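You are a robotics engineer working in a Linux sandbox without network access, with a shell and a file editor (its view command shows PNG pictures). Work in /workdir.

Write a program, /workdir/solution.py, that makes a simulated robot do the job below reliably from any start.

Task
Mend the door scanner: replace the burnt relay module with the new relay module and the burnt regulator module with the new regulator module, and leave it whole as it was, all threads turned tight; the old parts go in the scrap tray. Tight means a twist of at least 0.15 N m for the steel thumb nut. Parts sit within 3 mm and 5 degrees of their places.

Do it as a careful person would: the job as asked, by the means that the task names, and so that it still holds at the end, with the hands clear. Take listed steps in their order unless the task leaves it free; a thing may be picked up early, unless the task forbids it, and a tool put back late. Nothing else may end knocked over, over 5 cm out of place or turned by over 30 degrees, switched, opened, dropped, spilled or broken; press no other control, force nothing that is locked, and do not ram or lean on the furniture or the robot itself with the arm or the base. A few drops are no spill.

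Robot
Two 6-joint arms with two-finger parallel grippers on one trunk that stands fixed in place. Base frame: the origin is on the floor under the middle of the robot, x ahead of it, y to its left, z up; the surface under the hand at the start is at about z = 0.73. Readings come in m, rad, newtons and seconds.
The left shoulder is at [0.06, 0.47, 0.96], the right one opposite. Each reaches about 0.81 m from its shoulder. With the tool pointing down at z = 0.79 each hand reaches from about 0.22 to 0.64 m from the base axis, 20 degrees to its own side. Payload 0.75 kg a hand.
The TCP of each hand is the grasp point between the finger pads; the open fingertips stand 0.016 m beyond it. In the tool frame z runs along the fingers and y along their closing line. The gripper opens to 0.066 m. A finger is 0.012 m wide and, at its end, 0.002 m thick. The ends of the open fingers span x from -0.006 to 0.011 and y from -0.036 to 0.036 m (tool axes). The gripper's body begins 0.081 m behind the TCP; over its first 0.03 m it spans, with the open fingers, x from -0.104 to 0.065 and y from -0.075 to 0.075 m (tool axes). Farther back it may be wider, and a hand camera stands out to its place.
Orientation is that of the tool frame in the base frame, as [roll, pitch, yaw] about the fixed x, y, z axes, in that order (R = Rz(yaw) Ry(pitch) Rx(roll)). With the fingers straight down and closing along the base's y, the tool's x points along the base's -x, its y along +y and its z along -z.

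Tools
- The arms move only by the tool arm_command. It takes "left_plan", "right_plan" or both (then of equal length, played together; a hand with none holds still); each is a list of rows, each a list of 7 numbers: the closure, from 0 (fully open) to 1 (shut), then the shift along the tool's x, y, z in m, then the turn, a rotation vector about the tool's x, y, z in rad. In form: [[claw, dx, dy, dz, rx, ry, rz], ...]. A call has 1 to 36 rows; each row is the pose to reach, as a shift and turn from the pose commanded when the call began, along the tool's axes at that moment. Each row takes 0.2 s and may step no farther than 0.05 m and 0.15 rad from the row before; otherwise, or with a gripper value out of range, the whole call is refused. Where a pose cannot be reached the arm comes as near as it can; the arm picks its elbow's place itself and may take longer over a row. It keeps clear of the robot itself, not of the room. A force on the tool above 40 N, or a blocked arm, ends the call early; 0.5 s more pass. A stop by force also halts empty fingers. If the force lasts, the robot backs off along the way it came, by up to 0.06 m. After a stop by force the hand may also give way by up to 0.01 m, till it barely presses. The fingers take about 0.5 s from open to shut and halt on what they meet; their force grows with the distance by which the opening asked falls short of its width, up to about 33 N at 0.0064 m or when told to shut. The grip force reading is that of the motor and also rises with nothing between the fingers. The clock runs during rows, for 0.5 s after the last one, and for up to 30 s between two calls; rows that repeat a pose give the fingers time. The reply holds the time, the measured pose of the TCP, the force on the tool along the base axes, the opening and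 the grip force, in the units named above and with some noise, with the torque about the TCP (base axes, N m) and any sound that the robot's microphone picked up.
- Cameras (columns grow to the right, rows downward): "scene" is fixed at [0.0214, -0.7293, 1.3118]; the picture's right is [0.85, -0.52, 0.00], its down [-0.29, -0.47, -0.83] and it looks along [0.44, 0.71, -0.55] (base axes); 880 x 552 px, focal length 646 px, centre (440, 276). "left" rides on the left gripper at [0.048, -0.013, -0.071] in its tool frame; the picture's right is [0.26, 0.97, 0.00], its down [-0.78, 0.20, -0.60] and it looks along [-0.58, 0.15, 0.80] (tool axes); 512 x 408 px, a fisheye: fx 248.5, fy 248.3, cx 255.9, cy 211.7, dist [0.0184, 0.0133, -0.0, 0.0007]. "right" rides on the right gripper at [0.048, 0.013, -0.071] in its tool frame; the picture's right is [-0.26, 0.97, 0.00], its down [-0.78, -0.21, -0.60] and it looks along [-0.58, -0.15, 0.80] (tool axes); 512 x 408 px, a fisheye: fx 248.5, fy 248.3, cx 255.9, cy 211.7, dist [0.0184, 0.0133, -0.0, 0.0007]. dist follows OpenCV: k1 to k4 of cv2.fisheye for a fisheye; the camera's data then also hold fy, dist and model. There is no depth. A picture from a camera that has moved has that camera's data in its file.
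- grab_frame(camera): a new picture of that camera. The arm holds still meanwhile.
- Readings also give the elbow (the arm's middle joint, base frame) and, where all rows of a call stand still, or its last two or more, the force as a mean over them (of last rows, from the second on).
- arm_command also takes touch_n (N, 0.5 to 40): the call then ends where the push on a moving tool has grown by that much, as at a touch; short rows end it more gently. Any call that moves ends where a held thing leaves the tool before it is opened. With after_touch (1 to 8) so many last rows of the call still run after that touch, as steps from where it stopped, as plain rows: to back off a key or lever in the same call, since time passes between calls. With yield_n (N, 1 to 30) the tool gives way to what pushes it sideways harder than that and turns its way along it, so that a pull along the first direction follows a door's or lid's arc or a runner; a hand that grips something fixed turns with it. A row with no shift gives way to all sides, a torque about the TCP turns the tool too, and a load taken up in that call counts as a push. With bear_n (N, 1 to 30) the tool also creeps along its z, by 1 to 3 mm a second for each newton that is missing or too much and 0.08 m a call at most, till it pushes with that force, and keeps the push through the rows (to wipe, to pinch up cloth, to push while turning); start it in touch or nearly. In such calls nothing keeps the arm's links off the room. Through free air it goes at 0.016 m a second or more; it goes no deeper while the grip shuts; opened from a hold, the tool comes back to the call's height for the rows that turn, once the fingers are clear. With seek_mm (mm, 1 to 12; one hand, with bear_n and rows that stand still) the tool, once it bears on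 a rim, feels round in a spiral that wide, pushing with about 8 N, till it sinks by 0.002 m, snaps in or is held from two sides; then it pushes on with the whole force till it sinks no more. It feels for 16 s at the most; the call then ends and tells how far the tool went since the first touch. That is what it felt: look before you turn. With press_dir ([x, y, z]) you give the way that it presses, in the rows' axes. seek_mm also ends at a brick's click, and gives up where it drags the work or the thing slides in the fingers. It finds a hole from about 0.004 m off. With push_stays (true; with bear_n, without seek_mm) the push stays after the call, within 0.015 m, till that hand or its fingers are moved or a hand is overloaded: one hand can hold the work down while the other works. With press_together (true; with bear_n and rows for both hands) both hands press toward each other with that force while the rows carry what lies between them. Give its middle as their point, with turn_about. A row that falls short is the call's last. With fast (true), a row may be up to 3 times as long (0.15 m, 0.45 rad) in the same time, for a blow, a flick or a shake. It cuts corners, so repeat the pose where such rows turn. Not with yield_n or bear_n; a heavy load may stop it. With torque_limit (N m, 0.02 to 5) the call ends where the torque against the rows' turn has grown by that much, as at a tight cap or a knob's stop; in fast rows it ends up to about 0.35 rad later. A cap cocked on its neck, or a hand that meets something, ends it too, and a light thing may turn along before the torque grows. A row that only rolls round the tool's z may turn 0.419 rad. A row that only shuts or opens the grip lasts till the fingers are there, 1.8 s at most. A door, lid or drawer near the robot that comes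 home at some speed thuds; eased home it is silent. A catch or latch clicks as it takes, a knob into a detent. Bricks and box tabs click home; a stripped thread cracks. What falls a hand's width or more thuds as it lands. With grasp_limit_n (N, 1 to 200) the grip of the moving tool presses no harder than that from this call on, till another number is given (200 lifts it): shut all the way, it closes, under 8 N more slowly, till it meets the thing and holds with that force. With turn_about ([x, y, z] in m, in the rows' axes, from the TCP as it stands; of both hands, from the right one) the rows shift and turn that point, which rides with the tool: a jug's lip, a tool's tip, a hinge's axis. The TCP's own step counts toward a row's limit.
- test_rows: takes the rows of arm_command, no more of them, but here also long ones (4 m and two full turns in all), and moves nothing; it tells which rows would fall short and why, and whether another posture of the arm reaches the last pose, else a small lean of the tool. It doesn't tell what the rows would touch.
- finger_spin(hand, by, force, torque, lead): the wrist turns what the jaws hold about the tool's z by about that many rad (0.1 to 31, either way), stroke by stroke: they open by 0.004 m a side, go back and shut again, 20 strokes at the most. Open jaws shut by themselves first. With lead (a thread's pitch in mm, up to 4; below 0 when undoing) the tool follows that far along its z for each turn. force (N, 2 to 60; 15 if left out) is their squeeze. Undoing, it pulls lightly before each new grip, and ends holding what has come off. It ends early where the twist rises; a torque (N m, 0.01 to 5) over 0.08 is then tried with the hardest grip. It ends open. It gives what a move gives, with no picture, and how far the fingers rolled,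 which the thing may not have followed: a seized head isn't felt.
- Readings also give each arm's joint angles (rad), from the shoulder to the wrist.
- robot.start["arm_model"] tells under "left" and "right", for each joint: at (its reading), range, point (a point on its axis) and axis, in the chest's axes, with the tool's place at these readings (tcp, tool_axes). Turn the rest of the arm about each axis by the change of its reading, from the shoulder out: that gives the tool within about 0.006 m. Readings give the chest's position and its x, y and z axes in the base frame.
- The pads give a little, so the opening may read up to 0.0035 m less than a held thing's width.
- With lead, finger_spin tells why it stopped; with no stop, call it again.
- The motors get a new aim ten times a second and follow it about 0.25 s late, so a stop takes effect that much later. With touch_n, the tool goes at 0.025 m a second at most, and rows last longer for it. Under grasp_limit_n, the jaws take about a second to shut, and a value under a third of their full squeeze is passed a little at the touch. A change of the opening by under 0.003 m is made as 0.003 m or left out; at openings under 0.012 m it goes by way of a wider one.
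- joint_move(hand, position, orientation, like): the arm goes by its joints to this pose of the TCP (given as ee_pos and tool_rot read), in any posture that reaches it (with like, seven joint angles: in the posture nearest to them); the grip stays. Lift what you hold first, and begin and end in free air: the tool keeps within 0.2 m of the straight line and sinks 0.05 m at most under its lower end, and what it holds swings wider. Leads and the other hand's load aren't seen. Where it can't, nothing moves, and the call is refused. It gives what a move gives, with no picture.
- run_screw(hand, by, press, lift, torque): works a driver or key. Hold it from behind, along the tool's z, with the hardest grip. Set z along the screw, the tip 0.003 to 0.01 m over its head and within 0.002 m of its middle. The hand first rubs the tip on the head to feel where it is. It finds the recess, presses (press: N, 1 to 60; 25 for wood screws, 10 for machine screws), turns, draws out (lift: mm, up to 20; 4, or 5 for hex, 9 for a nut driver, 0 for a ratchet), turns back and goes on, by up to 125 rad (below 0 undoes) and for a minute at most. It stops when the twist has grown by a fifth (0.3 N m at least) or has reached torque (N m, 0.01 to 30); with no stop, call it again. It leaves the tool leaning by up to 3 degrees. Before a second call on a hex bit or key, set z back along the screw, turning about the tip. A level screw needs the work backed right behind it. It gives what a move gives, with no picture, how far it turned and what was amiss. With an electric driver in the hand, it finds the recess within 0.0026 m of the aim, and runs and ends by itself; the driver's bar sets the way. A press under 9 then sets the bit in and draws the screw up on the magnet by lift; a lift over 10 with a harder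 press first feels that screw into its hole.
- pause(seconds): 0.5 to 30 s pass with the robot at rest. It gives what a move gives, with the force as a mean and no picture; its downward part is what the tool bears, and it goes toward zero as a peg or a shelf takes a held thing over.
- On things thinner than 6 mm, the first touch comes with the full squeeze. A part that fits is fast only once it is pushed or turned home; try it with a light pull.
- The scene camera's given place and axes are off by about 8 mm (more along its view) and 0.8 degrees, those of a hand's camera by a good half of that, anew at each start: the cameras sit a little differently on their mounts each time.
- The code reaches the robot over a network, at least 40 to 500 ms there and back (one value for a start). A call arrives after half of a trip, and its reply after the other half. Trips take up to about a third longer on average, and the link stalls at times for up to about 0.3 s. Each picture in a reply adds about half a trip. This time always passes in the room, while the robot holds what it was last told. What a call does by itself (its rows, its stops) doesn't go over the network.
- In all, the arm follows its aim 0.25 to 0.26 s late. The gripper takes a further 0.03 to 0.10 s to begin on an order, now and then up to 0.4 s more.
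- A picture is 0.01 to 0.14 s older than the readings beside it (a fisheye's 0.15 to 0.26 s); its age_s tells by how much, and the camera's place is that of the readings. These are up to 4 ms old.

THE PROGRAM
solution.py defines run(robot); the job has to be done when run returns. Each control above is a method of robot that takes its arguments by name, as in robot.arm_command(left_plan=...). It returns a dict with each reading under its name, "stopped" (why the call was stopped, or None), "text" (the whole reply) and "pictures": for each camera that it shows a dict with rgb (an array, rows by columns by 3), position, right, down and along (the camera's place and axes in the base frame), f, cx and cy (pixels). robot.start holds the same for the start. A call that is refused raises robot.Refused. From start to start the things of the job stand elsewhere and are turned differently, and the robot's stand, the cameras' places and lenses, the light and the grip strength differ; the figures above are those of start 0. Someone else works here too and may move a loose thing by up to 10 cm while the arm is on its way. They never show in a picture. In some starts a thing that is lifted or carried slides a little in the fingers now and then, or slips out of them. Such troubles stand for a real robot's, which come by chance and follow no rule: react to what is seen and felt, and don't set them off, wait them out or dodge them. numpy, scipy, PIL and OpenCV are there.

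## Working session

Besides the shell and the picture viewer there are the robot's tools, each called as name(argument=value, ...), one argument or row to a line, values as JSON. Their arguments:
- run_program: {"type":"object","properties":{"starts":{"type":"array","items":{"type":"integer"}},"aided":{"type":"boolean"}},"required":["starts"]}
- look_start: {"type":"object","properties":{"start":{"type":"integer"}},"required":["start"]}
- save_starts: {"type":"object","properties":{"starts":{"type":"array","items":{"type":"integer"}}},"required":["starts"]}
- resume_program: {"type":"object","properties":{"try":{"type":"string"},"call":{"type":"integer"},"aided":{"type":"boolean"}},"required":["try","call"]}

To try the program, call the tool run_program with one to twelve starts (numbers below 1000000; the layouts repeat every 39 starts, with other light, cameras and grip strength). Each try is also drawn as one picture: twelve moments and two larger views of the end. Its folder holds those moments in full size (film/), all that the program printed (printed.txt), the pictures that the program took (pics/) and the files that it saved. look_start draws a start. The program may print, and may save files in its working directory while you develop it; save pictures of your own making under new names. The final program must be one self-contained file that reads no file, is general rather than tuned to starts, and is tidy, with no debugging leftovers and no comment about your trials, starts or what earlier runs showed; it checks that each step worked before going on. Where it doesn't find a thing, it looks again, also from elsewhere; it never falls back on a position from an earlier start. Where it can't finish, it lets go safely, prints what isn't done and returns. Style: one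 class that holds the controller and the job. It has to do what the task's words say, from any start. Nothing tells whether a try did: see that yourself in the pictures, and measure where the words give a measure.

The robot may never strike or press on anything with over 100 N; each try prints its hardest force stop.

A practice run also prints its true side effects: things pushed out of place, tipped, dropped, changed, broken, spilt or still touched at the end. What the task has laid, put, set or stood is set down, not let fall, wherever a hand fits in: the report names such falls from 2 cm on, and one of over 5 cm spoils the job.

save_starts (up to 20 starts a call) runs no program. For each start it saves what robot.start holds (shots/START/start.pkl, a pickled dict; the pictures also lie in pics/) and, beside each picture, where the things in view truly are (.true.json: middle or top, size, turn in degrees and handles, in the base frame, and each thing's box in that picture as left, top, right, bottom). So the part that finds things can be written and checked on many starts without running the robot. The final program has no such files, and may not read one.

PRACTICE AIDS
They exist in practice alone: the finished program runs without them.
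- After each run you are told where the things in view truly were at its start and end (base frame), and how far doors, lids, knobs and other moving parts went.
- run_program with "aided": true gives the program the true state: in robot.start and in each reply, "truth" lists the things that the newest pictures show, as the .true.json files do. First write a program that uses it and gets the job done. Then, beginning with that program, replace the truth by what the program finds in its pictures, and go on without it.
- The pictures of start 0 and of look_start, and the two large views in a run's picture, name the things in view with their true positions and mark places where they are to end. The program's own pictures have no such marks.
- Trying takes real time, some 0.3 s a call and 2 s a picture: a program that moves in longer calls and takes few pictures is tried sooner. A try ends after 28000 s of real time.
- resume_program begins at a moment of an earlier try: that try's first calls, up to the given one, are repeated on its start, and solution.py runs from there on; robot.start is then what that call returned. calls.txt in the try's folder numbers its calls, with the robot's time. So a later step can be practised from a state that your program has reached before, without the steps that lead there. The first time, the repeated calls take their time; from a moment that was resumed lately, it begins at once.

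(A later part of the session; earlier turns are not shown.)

```bash
cd /workdir && cat src/3_ctl.py
```

```text
class Mender:
    """The controller and the job. A step that goes wrong raises RuntimeError and is tried again with free hands."""

    def __init__(self, robot):
        self.robot = robot
        self.doubt = np.zeros((0, 0))
        self.hands = [self.new_hand(name) for name in ("left", "right")]
        self.things = {name: self.new_thing(name) for name in PARTS}
        self.scanner, self.tray = self.things["scanner"], self.things["scrap tray"]
        for thing in self.things.values():
            if thing.mouth and not thing.name.startswith("new"):
                thing.parent, thing.lost = self.scanner, False
        self.home = self.work_place = None
        self.sounds = ""
        self.read(robot.start)
        for hand in self.hands:
            hand.command = hand.reading
            hand.skew = camera_pose(robot.start["pictures"][hand.name])[:3, 3] - (hand.reading @ MOUNTS[hand.name])[:3, 3]

    # What is known: the errors of both arms and the pose of each thing on what carries it

    def new_state(self, spread):
        self.doubt = block_diag(self.doubt, np.diag(spread ** 2))
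        return slice(len(self.doubt) - len(spread), len(self.doubt))

    def new_hand(self, name):
        start = self.robot.start
        model, chest = start["arm_model"][name], frame(start["chest position"], np.array(start["chest axes"]).T)
        tool = frame(model["tcp"], Rotation.from_matrix(np.array(model["tool_axes"]).T).as_matrix())
        points = apply(chest, np.array(model["point"])[JOINTS])
        side = np.sign(points[0, 1])
        signs = np.array([-side, 1, 1, -side, 1, -side])
        arm = SimpleNamespace(rest=signs * np.array(model["at"])[JOINTS], points=points, signs=signs, tips=chest @ tool @ TIPS,
                              axes=signs[:, None] * unit(np.array(model["axis"])[JOINTS] @ chest[:3, :3].T))
        return SimpleNamespace(name=name, arm=arm, side=side, parent=None, opening=OPEN, resting=False,
                               errors=np.zeros(22), at=self.new_state(ERROR_SPREAD), lag=np.c_[np.zeros(6), SLACK],
                               lag_doubt=np.array([np.diag([1, 0.1]) * (slack + 0.003) ** 2 for slack in SLACK]))

    def new_thing(self, name):
        return SimpleNamespace(name=name, local=PARTS[name]["seat"], parent=None, lost=True,
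                               at=self.new_state(np.zeros(6)), **PARTS[name])

    def pose(self, item):
        if item is None:
            return np.eye(4)
        if hasattr(item, "arm"):
            return true_pose(item.arm, item.angles, item.errors)
        return self.pose(item.parent) @ item.local

    def camera(self, hand, errors):
        return true_pose(hand.arm, hand.angles, errors) @ mount(hand, errors)

    def rides(self, thing, carrier):
        return thing is carrier or (thing is not None and self.rides(thing.parent, carrier))

    def bodies(self, carrier, pose=None):
        """The bodies of all that rides on a carrier, where it is or if it had this pose."""
        motion = np.eye(4) if pose is None else pose @ inverse(self.pose(carrier))
        return [(each.solids, motion @ self.pose(each)) for each in self.things.values() if self.rides(each, carrier)]

    def others(self, *carriers):
        return [(each.solids, self.pose(each)) for each in self.things.values()
                if not (each.lost or getattr(each.parent, "lost", False) or any(self.rides(each, one) for one in carriers))]

    def held(self, hand):
        return next((thing for thing in self.things.values() if thing.parent is hand), None)

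    def loosen(self, thing, spread, pivot=None):
        """Allow for a thing having shifted and turned by so much along and about its carrier's axes."""
        root = np.diag(spread) if pivot is None else carried(thing.local[:3, 3] - pivot) @ np.diag(spread)
        self.doubt[thing.at, thing.at] += root @ root.T

    def attach(self, thing, parent, local, spread, pivot=None):
        thing.parent, thing.local = parent, local
        self.doubt[thing.at], self.doubt[:, thing.at] = 0, 0
        self.loosen(thing, spread, pivot)

    def sway(self, item, pivot, pose_at=None):
        """How an item is nudged about a pivot by each of the filter's states."""
        if item is None:
            return np.zeros((6, len(self.doubt)))
        slope = self.sway(item.parent, pivot)
        if hasattr(item, "arm"):
            pose_at = pose_at or (lambda errors: true_pose(item.arm, item.angles, errors))
            pose = pose_at(item.errors)
            own = np.array([difference(pose_at(item.errors + step), pose) for step in 1e-5 * np.eye(22)]).T / 1e-5
        else:
            pose, own = self.pose(item), np.kron(np.eye(2), self.pose(item.parent)[:3, :3])
        slope[:, item.at] += carried(pivot - pose[:3, 3]) @ own
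        return slope

    def read(self, reply):
        self.sounds += reply.get("heard", "")
        for hand in self.hands:
            place, angles, joints, hand.force, hand.torque, hand.width = (reply[f"{hand.name}_{key}"] for key in (
                "ee_pos", "tool_rot", "joint angles", "wrist_force", "wrist_torque", "width"))
            reading = frame(place, Rotation.from_euler("xyz", angles).as_matrix()) @ TIPS
            self.note(hand, reading, hand.arm.signs * np.array(joints)[JOINTS])
        return reply

    @staticmethod
    def note(hand, reading, angles):
        """Take the joint angles that agree best with both the joints' and the tool's readings."""
        pose, slope = forward(hand.arm, angles)
        weighted = slope.T * [100, 100, 100, 2, 2, 2]
        hand.angles = angles + np.linalg.solve(weighted @ slope + 0.3 * np.eye(6), weighted @ difference(reading, pose))
        hand.reading = reading

    # Seeing

    def view_of(self, hand, picture):
        self.note(hand, moved(camera_pose(picture), -hand.skew) @ inverse(MOUNTS[hand.name]), hand.angles)
        rgb = picture["rgb"].astype(np.float32)
        clear = np.pad(np.ones((len(rgb) - 8, rgb.shape[1] - 8), np.uint8), 4)
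        rows, columns = np.indices(clear.shape)
        clear[np.hypot(columns - picture["cx"], rows - picture["cy"]) > 1.09 * picture["f"]] = 0
        for side, hull in product((1, -1), FINGER_HULLS):
            corners = apply(inverse(mount(hand, hand.errors)), (hull + [0, hand.width / 2, 0]) * [1, side, 1])
            dense = np.linspace(corners[:, None], corners[None], 6).reshape(-1, 3)
            shape = cv2.convexHull(project(picture, dense).round().astype(np.int32))
            cv2.fillConvexPoly(clear, shape, 0)
            cv2.polylines(clear, [shape], True, 0, 5)
        return SimpleNamespace(hand=hand, rgb=rgb, tones=tone(rgb), lens=picture, clear=clear,
                               pose=self.camera(hand, hand.errors))

    def look(self, hand):
        return self.view_of(hand, self.robot.grab_frame(camera=hand.name)["pictures"][hand.name])

    def learn(self, view, item, model, least, guess=None):
        """Fit the edges of what rides on an item to the view and, if enough are found, correct all that this tells of."""
        hand, pivot = view.hand, self.pose(item)[:3, 3]
        slope = self.sway(item, pivot) - self.sway(hand, pivot, lambda errors: self.camera(hand, errors))
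        wobble = carried(pivot - self.pose(hand)[:3, 3]) * WOBBLE * (0.2 if self.rides(item, hand) else 1)
        spread = slope @ self.doubt @ slope.T + wobble @ wobble.T
        motion, share, left = fit(view, model, pivot, np.linalg.cholesky(spread), guess)
        if (share or 0) < least:
            return False
        gain = self.doubt @ slope.T @ np.linalg.inv(spread)
        step = gain @ np.r_[apply(motion, pivot) - pivot, turn_of(motion)]
        self.doubt = self.doubt - gain @ (spread - left) @ gain.T
        for each in self.hands:
            each.errors = each.errors + step[each.at]
        for each in self.things.values():
            each.local = moved(each.local, *np.split(step[each.at], 2))
        view.pose = self.camera(hand, hand.errors)
        return True

    def see_fingers(self, view):
        return self.learn(view, view.hand, finger_edges(view, self.pose(view.hand), view.hand.width), 0.6)

    def see(self, view, thing, guess=None):
        """Whether the view shows a thing about where it should be."""
        return self.learn(view, thing, edges_of(view, self.bodies(thing), self.others(thing)), SURE, guess)

    def match(self, view, thing, pose, spread):
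        """The share of a thing's edges that the view shows near a pose, and the pose in which it shows them."""
        model = edges_of(view, self.bodies(thing, pose), self.others(thing))
        motion, share, _ = fit(view, model, pose[:3, 3], np.diag(spread))
        return share or 0, motion @ pose

    def either_way(self, view, thing, pose, spread):
        """The best match of a thing near a pose or turned end for end; one with like ends keeps the way it faced."""
        poses = [pose, pose @ frame(axes=turn(np.pi * UP))]
        if not thing.hold[0]:
            poses = [max(poses, key=lambda each: each[:3, 0] @ self.pose(thing)[:3, 0])]
        return max((self.match(view, thing, each, spread) for each in poses), key=lambda found: found[0])

    def find(self, view, thing):
        """Look for a thing all over the board as far as the view shows it."""
        bodies = self.bodies(thing, np.eye(4))
        size = np.linalg.norm(bounds(bodies)[1][:2])
        spread = [size / 8, size / 8, 0.008, 0.05, 0.05, 0.12]
        found = [self.either_way(view, thing, pose, spread) for pose in look_alikes(view, bodies, AREA)]
        share, pose = max((each for each in found if resemblance(view, self.bodies(thing, each[1]), self.others(thing)) > 0.5),
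                          key=lambda each: each[0], default=(0, None))
        if share < 0.45:
            return False
        if thing.lost:
            ray = pose[:3, 3] - view.pose[:3, 3]
            place = pose[:3, 3] + ray * (BOARD_TOP - pose[2, 3]) / ray[2]
            askew = np.array([0, 0, 0.005, 0.15, 0.15, 0]) * (size < 0.05)
            self.attach(thing, None, standing(place, yaw_of(pose)), 0.015 * FLAT + askew)
        seen = self.see(view, thing, pose @ inverse(self.pose(thing)))
        thing.lost &= not seen
        return seen

    # Moving

    def angles_for(self, hand, goal, angles):
        """The joint readings, near the given ones, at which the hand truly has this pose."""
        for _ in range(2):
            told = forward(hand.arm, angles)[0]
            angles = solve(hand.arm, goal @ inverse(true_pose(hand.arm, angles, hand.errors)) @ told, angles)
        return angles

    def posture(self, hand, goal):
        """The joint readings for a goal anywhere in reach, with the elbow up and the wrist's roll in its range."""
        way = stretch(hand.arm, goal)
        angles = np.array([np.arctan2(way[1], way[0]), 0.5, 1.3, 0, 1.3, 0])
        angles[5] = yaw_of(forward(hand.arm, angles)[0][:3, :3].T @ goal[:3, :3])
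        angles = self.angles_for(hand, goal, angles)
        angles[5] = (angles[5] + np.pi) % (2 * np.pi) - np.pi
        return angles

    def upright(self, hand, point, roll):
        """The pose that points straight down at a point with the wrist at this roll."""
        pose = frame(point, DOWN)
        return moved(pose, np.zeros(3), (self.posture(hand, pose)[5] - roll) * UP)

    def send(self, hand, commands, **options):
        """Run the hand through these commanded poses, a row each."""
        steps = [TIPS @ inverse(hand.command) @ command @ inverse(TIPS) for command in commands]
        rows = [[float(value) for value in (1 - hand.opening / OPEN, *step[:3, 3], *turn_of(step))] for step in steps]
        reply = self.read(self.robot.arm_command(**{f"{hand.name}_plan": rows}, **options))
        hand.command, hand.resting = hand.reading if reply["stopped"] else commands[-1], False
        if reply["stopped"] and "torque_limit" not in options:
            raise RuntimeError(f"the {hand.name} hand was stopped: {reply['stopped']}")
        return reply

    def follow(self, hand, path, free=True, lift=0, **options):
        """Lead the joints through these angles, each commanded ahead by as much as friction and a load hold it back.

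        In free air, where the joints come to rest shows how much that is.
        """
        start, last, ways, commands = hand.angles, hand.angles, np.zeros(6), []
        lift += getattr(self.held(hand), "weight", 0)
        for angles in path:
            moves = np.abs(angles - last) > 0.4 * JERK
            ways, last = np.where(moves, np.sign(angles - last), ways), np.where(moves, angles, last)
            aim = angles + hand.lag[:, 0] + hand.lag[:, 1] * ways + lift * forward(hand.arm, angles)[1][2] / STIFFNESS
            commands.append(forward(hand.arm, aim)[0])
        calls = int(max(len(path) / 36, np.abs(path[-1] - start).sum() / 2.9)) + 1
        for rows in np.array_split(np.array(commands), calls):
            reply = self.send(hand, rows, fast=True, **options)
            if reply["stopped"]:
                return reply
        for joint in np.flatnonzero(ways * (free and not lift)):
            row, doubt = np.array([1, ways[joint]]), hand.lag_doubt[joint]
            doubt += np.diag([0.1 + 4 * np.linalg.norm(last[:5] - start[:5]), 0.02]) * JERK[joint] ** 2
            gain = doubt @ row / (row @ doubt @ row + JERK[joint] ** 2)
            hand.lag[joint] += gain * (aim[joint] - hand.angles[joint] - row @ hand.lag[joint])
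            doubt -= np.outer(gain, row @ doubt)
        return reply

    def line(self, hand, goal, pace=0.025, sweep=0.28):
        """Joint angles along a straight line of the fingertips, the hand turning as the joints would turn it."""
        first, last, start = hand.angles, self.posture(hand, goal), self.pose(hand)[:3, 3]
        count = int(max(np.linalg.norm(goal[:3, 3] - start) / pace, np.linalg.norm(last - first) / sweep)) + 1
        path = []
        for share in np.r_[np.arange(1, count) / count, 1 - 0.3 / count, 1]:
            angles = first + share * (last - first)
            axes = true_pose(hand.arm, angles, hand.errors)[:3, :3]
            path.append(self.angles_for(hand, frame(start + share * (goal[:3, 3] - start), axes), angles))
        return path + path[-1:]

    def go(self, hand, goal, pace=0.025, sweep=0.28, **options):
        return self.follow(hand, self.line(hand, goal, pace, sweep), **options)

    def settle(self, hand, goal, near=0.0007, point=np.zeros(3)):
        """Bring a point of the hand to where it would be at the goal, with the least motion of the joints."""
        goal, tolerance = goal @ frame(point), near * np.array([1, 1, 1.6, 20, 20, 10])
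        if np.linalg.norm(difference(goal, self.pose(hand) @ frame(point)) / tolerance) > 6:
            self.go(hand, goal @ frame(-point), pace=0.015)
        for _ in range(7):
            pose = self.pose(hand)
            miss = difference(goal, pose @ frame(point)) / tolerance
            if np.linalg.norm(miss) < 1.2:
                break
            slope = carried(pose[:3, :3] @ point) @ forward(hand.arm, hand.angles)[1] / tolerance[:, None]
            step = np.linalg.solve(slope.T @ slope + np.diag(0.02 / JERK ** 2), slope.T @ miss)
            self.follow(hand, [hand.angles + step] * 2)

    def sink(self, hand, depth):
        """Lower the hand by its shoulder alone, so that no other joint's lag can lead it astray."""
        step = np.eye(6)[1] * depth / -forward(hand.arm, hand.angles)[1][2, 1]
        self.follow(hand, [hand.angles + share * step for share in (0.3, 0.65, 1, 1)], free=False)

    def grip(self, hand, opening, squeeze=FIRM):
        hand.opening = min(opening, OPEN)
        self.send(hand, [hand.command] * 2, grasp_limit_n=squeeze)

    def overlap(self, own, poses, others, margin):
        """How much higher bodies that go through these poses must be to pass over the others."""
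        points = np.vstack([apply(pose, outline(solids, 10 * UP, 0.0015)[0]) for solids, pose in own])
        points = np.vstack([apply(pose, points) for pose in poses])
        most = BOARD_TOP + margin - points[:, 2].min()
        for solids, pose in others:
            local = apply(inverse(pose), points)[:, None]
            over = (np.abs(local[..., :2] - solids[:, 1:3]) < solids[:, 4:6] + margin).all(-1)
            most = (solids[:, 3] + solids[:, 6] + margin - local[..., 2])[over].max(initial=most)
        return most

    def travel(self, hand, goal):
        """Bring the hand and its load to a goal, or as near over it as keeps them above all things on the way."""
        start = self.pose(hand)
        poses = [start] + [true_pose(hand.arm, angles, hand.errors) for angles in self.line(hand, goal)]
        own = [(hand_solids(max(hand.width, hand.opening)), np.eye(4))] + self.bodies(hand, np.eye(4))
        level = self.overlap(own, [raised(pose, -pose[2, 3]) for pose in poses], self.others(hand), MARGIN)
        if level > start[2, 3] + 2 * MM:
            self.go(hand, raised(start, level - start[2, 3]), pace=0.01 if self.held(hand) else 0.02)
        self.go(hand, raised(goal, max(0, level - goal[2, 3])), pace=0.01 if self.scanner.parent is hand else 0.025)

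    def rest(self, hand):
        if not hand.resting:
            self.travel(hand, frame((0.33, 0.3 * hand.side, BOARD_TOP + 0.17), DOWN))
            hand.resting = True

    def make_way_for(self, hand):
        self.rest(self.hands[hand is self.hands[0]])
```

```bash
cd /workdir && cat src/4_job.py
```

```text
    # Finding things

    def hand_near(self, place):
        return min(self.hands, key=lambda hand: np.linalg.norm(place[:2] - hand.arm.points[1, :2]))

    def look_over(self, hand, place, height, roll):
        """Look from this height over a place on the board, or from as near to it as the hand gets."""
        shoulder = hand.arm.points[1]
        way = np.r_[place[:2] - shoulder[:2], 0]
        reach = np.sqrt(0.575 ** 2 - (BOARD_TOP + height - WRIST[2] - shoulder[2]) ** 2)
        point = standing(shoulder + unit(way) * np.clip(np.linalg.norm(way), 0.25, reach), 0, BOARD_TOP + height)[:3, 3]
        self.make_way_for(hand)
        hand.opening = OPEN
        self.travel(hand, self.upright(hand, point, roll))
        view = self.look(hand)
        self.see_fingers(view)
        return view

    def seek(self, places=()):
        """Look for all lost things, first over the given places and then over the whole board."""
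        sweep = [(x, side * y) for x, y in ((0.38, 0.16), (0.36, 0.34), (0.5, 0.2), (0.28, 0.1)) for side in (1, -1)]
        for roll, place in product((0, 2.0), [*places, *np.array(sweep)]):
            lost = [thing for thing in self.things.values() if thing.lost]
            if not lost:
                return
            view = self.look_over(self.hand_near(place), place, 0.17, roll)
            for thing in lost:
                self.find(view, thing)
        lost = [thing.name for thing in self.things.values() if thing.lost]
        if lost:
            raise RuntimeError(f"can't find the {' or the '.join(lost)}")

    def survey(self):
        """Find the scanner, the tray and the new modules, and choose a work place that both arms reach."""
        for hand in self.hands:
            self.see_fingers(self.look(hand))
            self.rest(hand)
        self.seek()
        self.calibrate(self.hand_near(self.pose(self.scanner)[:3, 3]))
        self.home = self.pose(self.scanner)
        self.work_place = standing((max(WORK_X, self.home[0, 3] + BOARD[0, 0] + 0.03), 0))

    def calibrate(self, hand):
        """Learn an arm's errors by looking at the scanner from three sides."""
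        seen = 0
        for height, roll in ((0.15, 0), (0.13, 1.5), (0.13, -1.5), (0.17, 0.7), (0.17, -0.7)):
            view = self.look_over(hand, self.pose(self.scanner)[:3, 3], height, roll)
            seen += (seen and self.see(view, self.scanner)) or self.find(view, self.scanner)
            if seen == 3:
                return
        raise RuntimeError(f"the {hand.name} camera doesn't make out the scanner")

    def confirm(self, view, thing):
        """Make sure that a thing is where it should be, allowing for a small shift."""
        carrier = thing.parent or thing
        for shift in (0.001, 0.006):
            self.loosen(carrier, shift * FLAT)
            if self.see(view, carrier):
                return
        carrier.lost = True
        raise RuntimeError(f"the {carrier.name} isn't where it was")

    def inspect(self, thing):
        """Take a close look at a module on the board and settle which way round it lies."""
        place = self.pose(thing)[:3, 3]
        view = self.look_over(self.hand_near(place), place, 0.07, 0)
        self.confirm(view, thing)
        _, pose = self.either_way(view, thing, self.pose(thing), [0.002, 0.002, 0.002, 0.03, 0.03, 0.03])
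        if pose[:3, 0] @ self.pose(thing)[:3, 0] < 0:
            self.attach(thing, None, pose, np.array([0.003, 0.003, 0.003, 0.05, 0.05, 0.05]))
            self.confirm(view, thing)

    def scanner_is_down(self, hand):
        share, pose = self.match(self.look(hand), self.scanner, self.pose(self.scanner), [0.003, 0.003, 0.003, 0.05, 0.05, 0.04])
        return share > SURE and apply(pose, [(0, -0.066, 0), (0, 0.066, 0)])[:, 2].max() < BOARD_TOP + 0.005

    # Planning

    def way_of_scanner(self):
        """Boxes round the scanner on its way between its own place and the work place."""
        way = difference(self.work_place, self.pose(self.scanner))
        return [bounds(self.bodies(self.scanner, moved(self.pose(self.scanner), share * way[:3], share * way[3:])))
                for share in np.linspace(0, 1, 6)]

    def free_place(self, thing, hands):
        """A pose on the board for a thing, with room for the fingers, in reach of one of these hands."""
        (x0, y0), (x1, y1) = BOARD + self.home[:2, 3]
        places = np.array(list(product(np.arange(x0, x1, 0.005), np.arange(y0, y1, 0.005), [BOARD_TOP])))
        taken = [bounds(self.bodies(each)) for each in self.things.values() if each.parent is None and each is not thing]
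        taken += self.way_of_scanner()
        larger = [self.things[name] for name in ("cover", "coil board", "clamp")]
        for each in [one for one in larger if one.parent is self.scanner and thing.name.endswith("nut")] + [thing]:
            low, high = bounds([(each.solids, np.eye(4))])
            box = places + low, places + high
            room = np.min([gap_between(box, other) - 0.025 - 0.35 * max(high[2], other[1][2] - BOARD_TOP)
                           for other in taken], 0)
            room = np.minimum(room, np.minimum(box[0][:, :2] - (x0, y0), (x1, y1) - box[1][:, :2]).min(1))
            reach = np.min([np.linalg.norm((places - hand.arm.points[1])[:, :2], axis=1)
                            for hand in (hands if each is thing else self.hands)], 0)
            room = np.minimum(room, np.minimum(0.57 - reach, reach - 0.26))
            if high[2] > 0.045:
                under_wrists = apply(self.work_place, [(-0.04, -0.27, 0), (0.04, 0.27, 0)])
                room = np.minimum(room, gap_between(box, under_wrists))
            cost = np.linalg.norm(places - self.work_place[:3, 3], axis=1) - 2 * np.minimum(room, 0.01) - 50 * np.minimum(room, 0)
            best = cost.argmin()
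            taken.append((box[0][best], box[1][best]))
        if room[best] < -0.02:
            raise RuntimeError(f"no room on the board for the {thing.name}")
        return standing(places[best])

    def grasp_for(self, thing, goal, yaws=(np.pi / 2, -np.pi / 2), lean=0.45):
        """The hand, and its pose in the thing's frame, that best reaches the thing both where it is and at a goal."""
        options, others = [], self.others(thing.parent or thing)
        own = [(hand_solids(min(thing.width + 0.02, OPEN)), np.eye(4))]
        for hand, yaw, tilt in product(self.hands, yaws, np.arange(-lean, lean + 0.01, 0.15)):
            grasp = grasp_at(thing.hold, yaw, tilt)
            poses = [self.pose(thing) @ grasp, goal @ grasp]
            reach = max(np.linalg.norm(stretch(hand.arm, pose)) for pose in poses)
            roll = np.inf if reach > 0.582 else max(abs(self.posture(hand, pose)[5]) for pose in poses)
            if roll < 2.9:
                crowding = max(0, self.overlap(own, poses[:1], others, 2 * MM))
                cost = abs(tilt) + 0.3 * abs(np.cos(yaw)) + 0.02 * roll + 12 * max(0, reach - 0.565) + 30 * crowding
                options.append((cost, hand, grasp))
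        return min(options, key=lambda option: option[0])[1:] if options else (None, None)

    # Handling

    def pick(self, hand, thing, grasp):
        hand.opening = min(thing.width + 0.02, OPEN)
        self.travel(hand, raised(self.pose(thing) @ grasp, 0.05))
        self.confirm(self.look(hand), thing)
        self.go(hand, raised(self.pose(thing) @ grasp, 0.025))
        self.confirm(self.look(hand), thing)
        self.settle(hand, raised(self.pose(thing) @ grasp, 0.003), near=0.001)
        self.settle(hand, self.pose(thing) @ grasp)
        self.grip(hand, 0)
        if not -0.003 < hand.width - thing.width < (0.003 if abs(grasp[0, 1]) > 0.5 else 0.02):
            raise RuntimeError(f"the fingers missed the {thing.name}")

    def take(self, hand, thing, grasp):
        self.attach(thing, hand, inverse(grasp), IN_HAND, np.zeros(3))

    def see_held(self, view, thing):
        """Measure how a thing sits in the fingers, allowing for it having slid."""
        for slide in (0.3, 4):
            self.loosen(thing, slide * IN_HAND * [1, 0.2, 1, 0.2, 1, 0.2], np.zeros(3))
            if self.see(view, thing):
                return True
        return False

    def release(self, hand, thing, parent, local):
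        self.attach(thing, parent, local, (0.002 if parent is None else 0.0004) * FLAT)
        self.grip(hand, hand.width + 0.018)
        self.go(hand, raised(self.pose(hand), 0.03), pace=0.01)

    def set_down(self, hand, thing, place):
        """Carry a held thing to a place, lower it till it stands and let go."""
        self.travel(hand, place @ inverse(thing.local))
        self.see_held(self.look(hand), thing)
        self.settle(hand, raised(place, 0.002) @ inverse(thing.local), near=0.0015)
        self.sink(hand, self.pose(thing)[2, 3] - place[2, 3] + 0.0005)
        pose = self.pose(thing)
        self.release(hand, thing, None, standing(pose[:3, 3], yaw_of(pose), place[2, 3]))

    def fetch(self, thing, goal, **options):
        """Take a thing with the hand that can bring it to a goal."""
        hand, grasp = self.grasp_for(thing, goal, **options)
        if hand is None:
            raise RuntimeError(f"the {thing.name} is out of reach")
        self.make_way_for(hand)
        self.pick(hand, thing, grasp)
        self.take(hand, thing, grasp)
        return hand

    def move(self, thing, place, **options):
        hand = self.fetch(thing, place, **options)
        self.set_down(hand, thing, place)
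        self.confirm(self.look(hand), thing)

    def put_aside(self, thing):
        """Move a module to a free place on its own side, taking it by any two faces."""
        self.inspect(thing)
        place = self.free_place(thing, [self.hand_near(self.pose(thing)[:3, 3])])
        self.move(thing, place, yaws=np.arange(4) * np.pi / 2, lean=0.75)

    def fetch_for_seat(self, thing):
        if self.grasp_for(thing, self.pose(self.scanner) @ thing.seat)[0] is None:
            self.put_aside(thing)
        return self.fetch(thing, self.pose(self.scanner) @ thing.seat)

    def review(self, hand, thing, shift=0.0005):
        """Measure where a held thing and the scanner are now, and return the thing's pose on the scanner."""
        view = self.look(hand)
        if not self.see_held(view, thing):
            raise RuntimeError(f"the camera doesn't make out the held {thing.name}")
        self.loosen(self.scanner, shift * FLAT)
        self.see(view, self.scanner)
        return inverse(self.pose(self.scanner)) @ self.pose(thing)

    def line_up(self, hand, thing, mouth):
        """Bring a held thing just over a pose on the scanner; one that hides the scanner stops short of it for a look."""
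        for short in (0.06, 0)[thing.width < 0.04:]:
            self.travel(hand, self.pose(self.scanner) @ frame((-short, 0, 0.02)) @ mouth @ inverse(thing.local))
            self.review(hand, thing, 0.001)
        self.go(hand, self.pose(self.scanner) @ raised(mouth, 0.008) @ inverse(thing.local))
        self.review(hand, thing, 0.001)

    def hover(self, hand, thing, goal):
        """Hold a thing where a turn of the shoulder alone would lower it to a goal."""
        slant = forward(hand.arm, hand.angles)[1][:3, 1]
        self.settle(hand, moved(goal, 0.002 * slant / slant[2]) @ inverse(thing.local), near=0.0005, point=thing.local[:3, 3])

    def slip_on(self, hand, thing, seat):
        """Feel a held thing onto the studs, lifting it between tries."""
        mouth = raised(seat, thing.mouth)
        ends = np.array([(0, -1, 0), (0, 1, 0)]) * 0.8 * thing.solids[0, 5]
        self.line_up(hand, thing, mouth)
        for aside in spiral(12, 0.0007):
            goal = moved(self.pose(self.scanner) @ mouth, aside)
            self.hover(hand, thing, goal)
            self.sink(hand, self.pose(thing)[2, 3] - goal[2, 3] + 0.0045)
            if apply(self.review(hand, thing), ends)[:, 2].max() < mouth[2, 3] - 0.002:
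                return
        raise RuntimeError(f"the {thing.name} doesn't go on")

    def wiggle_in(self, hand, thing):
        """Rub a held module lightly over its sockets till it sinks into them."""
        mouth = raised(thing.seat, thing.mouth)
        self.line_up(hand, thing, mouth)
        for _ in range(4):
            goal = self.pose(self.scanner) @ mouth
            self.hover(hand, thing, goal)
            self.sink(hand, 0.005)
            for aside in spiral(9, 0.001):
                self.go(hand, moved(goal, aside - 0.003 * UP) @ inverse(thing.local), free=False, lift=-6)
                if self.pose(thing)[2, 3] < goal[2, 3] - 0.003:
                    break
            if self.review(hand, thing, 0.001)[2, 3] < mouth[2, 3] - 0.002:
                return
        raise RuntimeError(f"the {thing.name} doesn't go in")

    # The steps of the job

    def clear_way(self):
        for name in ("new relay", "new regulator"):
            box = bounds(self.bodies(self.things[name]))
            gaps = [gap_between(box, other) for other in self.way_of_scanner()]
            if min(gaps[1:]) < 0.018 or gaps[-1] < 0.04:
                self.put_aside(self.things[name])

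    def bring_scanner(self):
        self.clear_way()
        self.move(self.scanner, self.work_place)

    def return_scanner(self):
        self.move(self.scanner, self.home)

    def on_nut(self, hand, nut, roll, rise=0.0):
        return self.upright(hand, apply(self.pose(nut), nut.hold + rise * UP), roll)

    def grip_nut(self, hand, nut, roll, squeeze):
        """Take a new hold of a nut on its stud, with the wrist at this roll."""
        if hand.opening == 0:
            self.grip(hand, 0.036)
        self.go(hand, self.on_nut(hand, nut, roll))
        self.confirm(self.look(hand), nut)
        self.settle(hand, self.on_nut(hand, nut, roll), near=0.0008)
        self.grip(hand, 0, squeeze)
        if abs(hand.width - nut.width) > 0.002:
            raise RuntimeError(f"the fingers missed the {nut.name}")

    def turn_nut(self, hand, nut, roll, **options):
        """Roll the wrist to this angle with the nut, following its thread."""
        start = hand.angles[5]
        reply = self.go(hand, self.on_nut(hand, nut, roll, (start - roll) * PITCH / (2 * np.pi)), free=False, **options)
        height = nut.local[2, 3] + (start - hand.angles[5]) * PITCH / (2 * np.pi)
        nut.local = raised(nut.seat, np.clip(height - nut.seat[2, 3], 0, THREAD))
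        return reply

    def come_to_nut(self, hand, nut, roll):
        self.make_way_for(hand)
        hand.opening = 0.04
        self.travel(hand, self.on_nut(hand, nut, roll, 0.03))
        self.confirm(self.look(hand), nut)
        self.settle(hand, self.on_nut(hand, nut, roll, 0.014), near=0.0015)

    def take_off_nut(self, nut):
        if nut.parent is None:
            return
        hand = self.hand_near(self.pose(nut)[:3, 3])
        self.come_to_nut(hand, nut, ROLL)
        self.grip_nut(hand, nut, ROLL, FIRM)
        self.turn_nut(hand, nut, ROLL - 0.8, sweep=0.06)
        self.turn_nut(hand, nut, -ROLL)
        while nut.local[2, 3] < nut.seat[2, 3] + THREAD - 0.1 * PITCH:
            self.grip_nut(hand, nut, ROLL, LIGHT)
            self.turn_nut(hand, nut, -ROLL)
        self.grip_nut(hand, nut, ROLL, FIRM)
        self.turn_nut(hand, nut, 0)
        on_stud, gripped = nut.local, self.pose(hand)
        self.take(hand, nut, frame(nut.hold, DOWN))
        self.go(hand, raised(gripped, 0.02), pace=0.004, free=False)
        if not self.scanner_is_down(hand):
            self.go(hand, gripped, pace=0.004, free=False)
            self.attach(nut, self.scanner, raised(on_stud, -PITCH), np.zeros(6))
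            raise RuntimeError(f"the {nut.name} is still on its thread")
        place = self.free_place(nut, [hand])[:3, 3]
        self.set_down(hand, nut, self.upright(hand, place, 0) @ frame(axes=DOWN))
        self.confirm(self.look(hand), nut)

    def take_off(self, thing):
        if thing.parent is not None:
            self.move(thing, self.free_place(thing, self.hands))

    def leaning(self, hand, point):
        """A grasp across the scanner that leans to the hand's own side and so leaves room for the other hand."""
        return grasp_at(point, hand.side * np.pi / 2, LEAN)

    def hold_down(self, hand, y):
        """Press the back plate on the board with the fingertips, on both sides of its circuit board."""
        touch = self.leaning(hand, np.array([0, y, 0.006]))
        self.make_way_for(hand)
        hand.opening = 0.057
        self.travel(hand, raised(self.pose(self.scanner) @ touch, 0.04))
        self.confirm(self.look(hand), self.scanner)
        self.settle(hand, raised(self.pose(self.scanner) @ touch, 0.004), near=0.001)
        for force in (0, 8, 16):
            self.go(hand, raised(self.pose(self.scanner) @ touch, -0.002), pace=0.003, free=False, lift=-force)

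    def pull(self, hand, holder, thing):
        """Draw a module out of its sockets while the other hand holds the scanner down."""
        self.hold_down(holder, thing.seat[1, 3] + 0.05 * holder.side)
        grasp = self.leaning(hand, thing.hold + 0.001 * UP)
        self.pick(hand, thing, grasp)
        gripped = self.pose(hand)
        self.sounds = ""
        for force in range(0, 16, 2):
            self.go(hand, raised(gripped, 0.004), free=False, lift=force)
            if "pop" in self.sounds or self.pose(hand)[2, 3] > gripped[2, 3] + 0.006:
                break
        self.take(hand, thing, grasp)
        self.go(hand, raised(gripped, 0.025), pace=0.008, free=False)
        if not self.scanner_is_down(hand):
            self.go(hand, gripped, pace=0.005, free=False)
            self.attach(thing, self.scanner, thing.seat, np.zeros(6))
            raise RuntimeError(f"the {thing.name} doesn't come out")

    def scrap(self, thing, offset):
        hand = self.hand_near(self.pose(self.tray)[:3, 3])
        holder = self.hands[hand is self.hands[0]]
        self.confirm(self.look_over(hand, self.pose(self.tray)[:3, 3], 0.13, 0), self.tray)
        self.pull(hand, holder, thing)
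        place = self.pose(self.tray) @ frame((0, offset, 0.004))
        self.set_down(hand, thing, place)
        self.rest(holder)

    def plug_in(self, thing):
        self.inspect(thing)
        hand = self.fetch_for_seat(thing)
        self.sounds = ""
        self.wiggle_in(hand, thing)
        goal = self.pose(self.scanner) @ thing.seat @ inverse(thing.local)
        for force in range(8, 30, 4):
            snapped = "snap" in self.sounds
            self.go(hand, raised(goal, -0.001), free=False, lift=-force)
            if snapped:
                break
        self.go(hand, goal, free=False)
        if "snap" not in self.sounds:
            raise RuntimeError(f"the {thing.name} didn't snap in")
        self.release(hand, thing, self.scanner, thing.seat)

    def put_on(self, thing):
        hand = self.fetch_for_seat(thing)
        self.slip_on(hand, thing, thing.seat)
        self.go(hand, raised(self.pose(self.scanner) @ thing.seat, -0.001) @ inverse(thing.local), pace=0.005, free=False)
        if self.review(hand, thing)[2, 3] > thing.seat[2, 3] + 0.003:
            raise RuntimeError(f"the {thing.name} sticks on the studs")
        self.release(hand, thing, self.scanner, thing.seat)

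    def screw_on(self, nut):
        hand = self.hand_near(apply(self.pose(self.scanner), nut.seat[:3, 3]))
        if nut.parent is None:
            grasp = frame(nut.hold, DOWN)
            nut.local = self.upright(hand, nut.local[:3, 3], 0) @ frame(axes=DOWN)
            self.make_way_for(hand)
            self.pick(hand, nut, grasp)
            self.take(hand, nut, grasp)
            stud = self.pose(self.scanner) @ nut.seat
            seat = inverse(self.pose(self.scanner)) @ self.upright(hand, stud[:3, 3], -ROLL) @ frame(axes=DOWN)
            self.slip_on(hand, nut, seat)
            self.attach(nut, self.scanner, raised(nut.seat, THREAD), np.zeros(6))
            self.go(hand, self.on_nut(hand, nut, -ROLL, -0.001), free=False)
            self.turn_nut(hand, nut, ROLL, lift=-2)
        else:
            self.come_to_nut(hand, nut, -ROLL)
        while nut.local[2, 3] > nut.seat[2, 3] + 1.1 * PITCH:
            self.grip_nut(hand, nut, -ROLL, LIGHT)
            self.turn_nut(hand, nut, ROLL)
        self.tighten(hand, nut)
        self.grip(hand, 0.04)
        self.go(hand, raised(self.pose(hand), 0.03))

    def tighten(self, hand, nut):
        """Turn a nut slowly till it bears, and on in small steps till the twist is well over tight, friction apart."""
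        for _ in range(4):
            self.grip_nut(hand, nut, -ROLL, FIRM)
            if self.turn_nut(hand, nut, ROLL, sweep=0.12, torque_limit=0.12)["stopped"]:
                break
        self.grip_nut(hand, nut, -1, FIRM)
        twists = [0]
        for _ in range(20):
            self.turn_nut(hand, nut, hand.angles[5] + 0.03 + twists[-1] / STIFFNESS[5], lift=-3)
            behind = solve(hand.arm, hand.command, hand.angles)[5] - hand.angles[5] - hand.lag[5].sum()
            twists.append(behind * STIFFNESS[5])
            if min(twists[-2:]) > 1.8 * TIGHT:
                return
        if max(twists) < 1.4 * TIGHT:
            raise RuntimeError(f"the {nut.name} doesn't get tight")

    def steps(self):
        things = self.things
        nuts = [things["left nut"], things["right nut"]]
        stack = [things[name] for name in ("cover", "coil board", "clamp")]
        yield "find the parts", self.survey
        yield "bring the scanner within reach", self.bring_scanner
        for hand in self.hands:
            yield f"calibrate the {hand.name} arm", self.calibrate, hand
        for nut in nuts:
            yield f"take off the {nut.name}", self.take_off_nut, nut
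        for thing in stack:
            yield f"take off the {thing.name}", self.take_off, thing
        for name, offset in (("relay", 0.033), ("regulator", -0.033)):
            yield f"put the burnt {name} in the tray", self.scrap, things[f"burnt {name}"], offset
            yield f"plug in the new {name}", self.plug_in, things[f"new {name}"]
        for thing in reversed(stack):
            yield f"put the {thing.name} back", self.put_on, thing
        for nut in nuts:
            yield f"screw the {nut.name} tight", self.screw_on, nut
        yield "put the scanner back in its place", self.return_scanner

    def free_hands(self):
        """Set down what the hands hold and take them out of the way."""
        for hand in sorted((each for each in self.hands if not each.resting), key=lambda each: each.opening):
            thing = self.held(hand)
            if thing and hand.width > thing.width - 0.004:
                place = standing(self.pose(thing)[:3, 3]) if thing is self.scanner else self.free_place(thing, [hand])
                self.set_down(hand, thing, place)
            elif thing:
                pose = self.pose(thing)
                self.attach(thing, None, standing(pose[:3, 3], yaw_of(pose)), np.zeros(6))
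                thing.lost = True
            self.grip(hand, max(hand.opening, hand.width + 0.018 * (hand.opening == 0)))
            self.go(hand, raised(self.pose(hand), 0.02), pace=0.01)
        for hand in self.hands:
            self.rest(hand)

    def attempt(self, step, *arguments):
        for number in range(5):
            try:
                if number:
                    self.free_hands()
                    self.seek([self.pose(thing)[:3, 3] for thing in self.things.values() if thing.lost and self.home is not None])
                step(*arguments)
                return True
            except (RuntimeError, self.robot.Refused) as trouble:
                print(f"Trouble: {trouble}")
        return False

    def mend(self):
        steps = list(self.steps())
        while steps and self.attempt(*steps[0][1:]):
            steps.pop(0)
        self.attempt(self.free_hands)
        print("Not done: " + "; ".join(step[0] for step in steps) if steps else "The scanner is mended.")


def run(robot):
    Mender(robot).mend()
```

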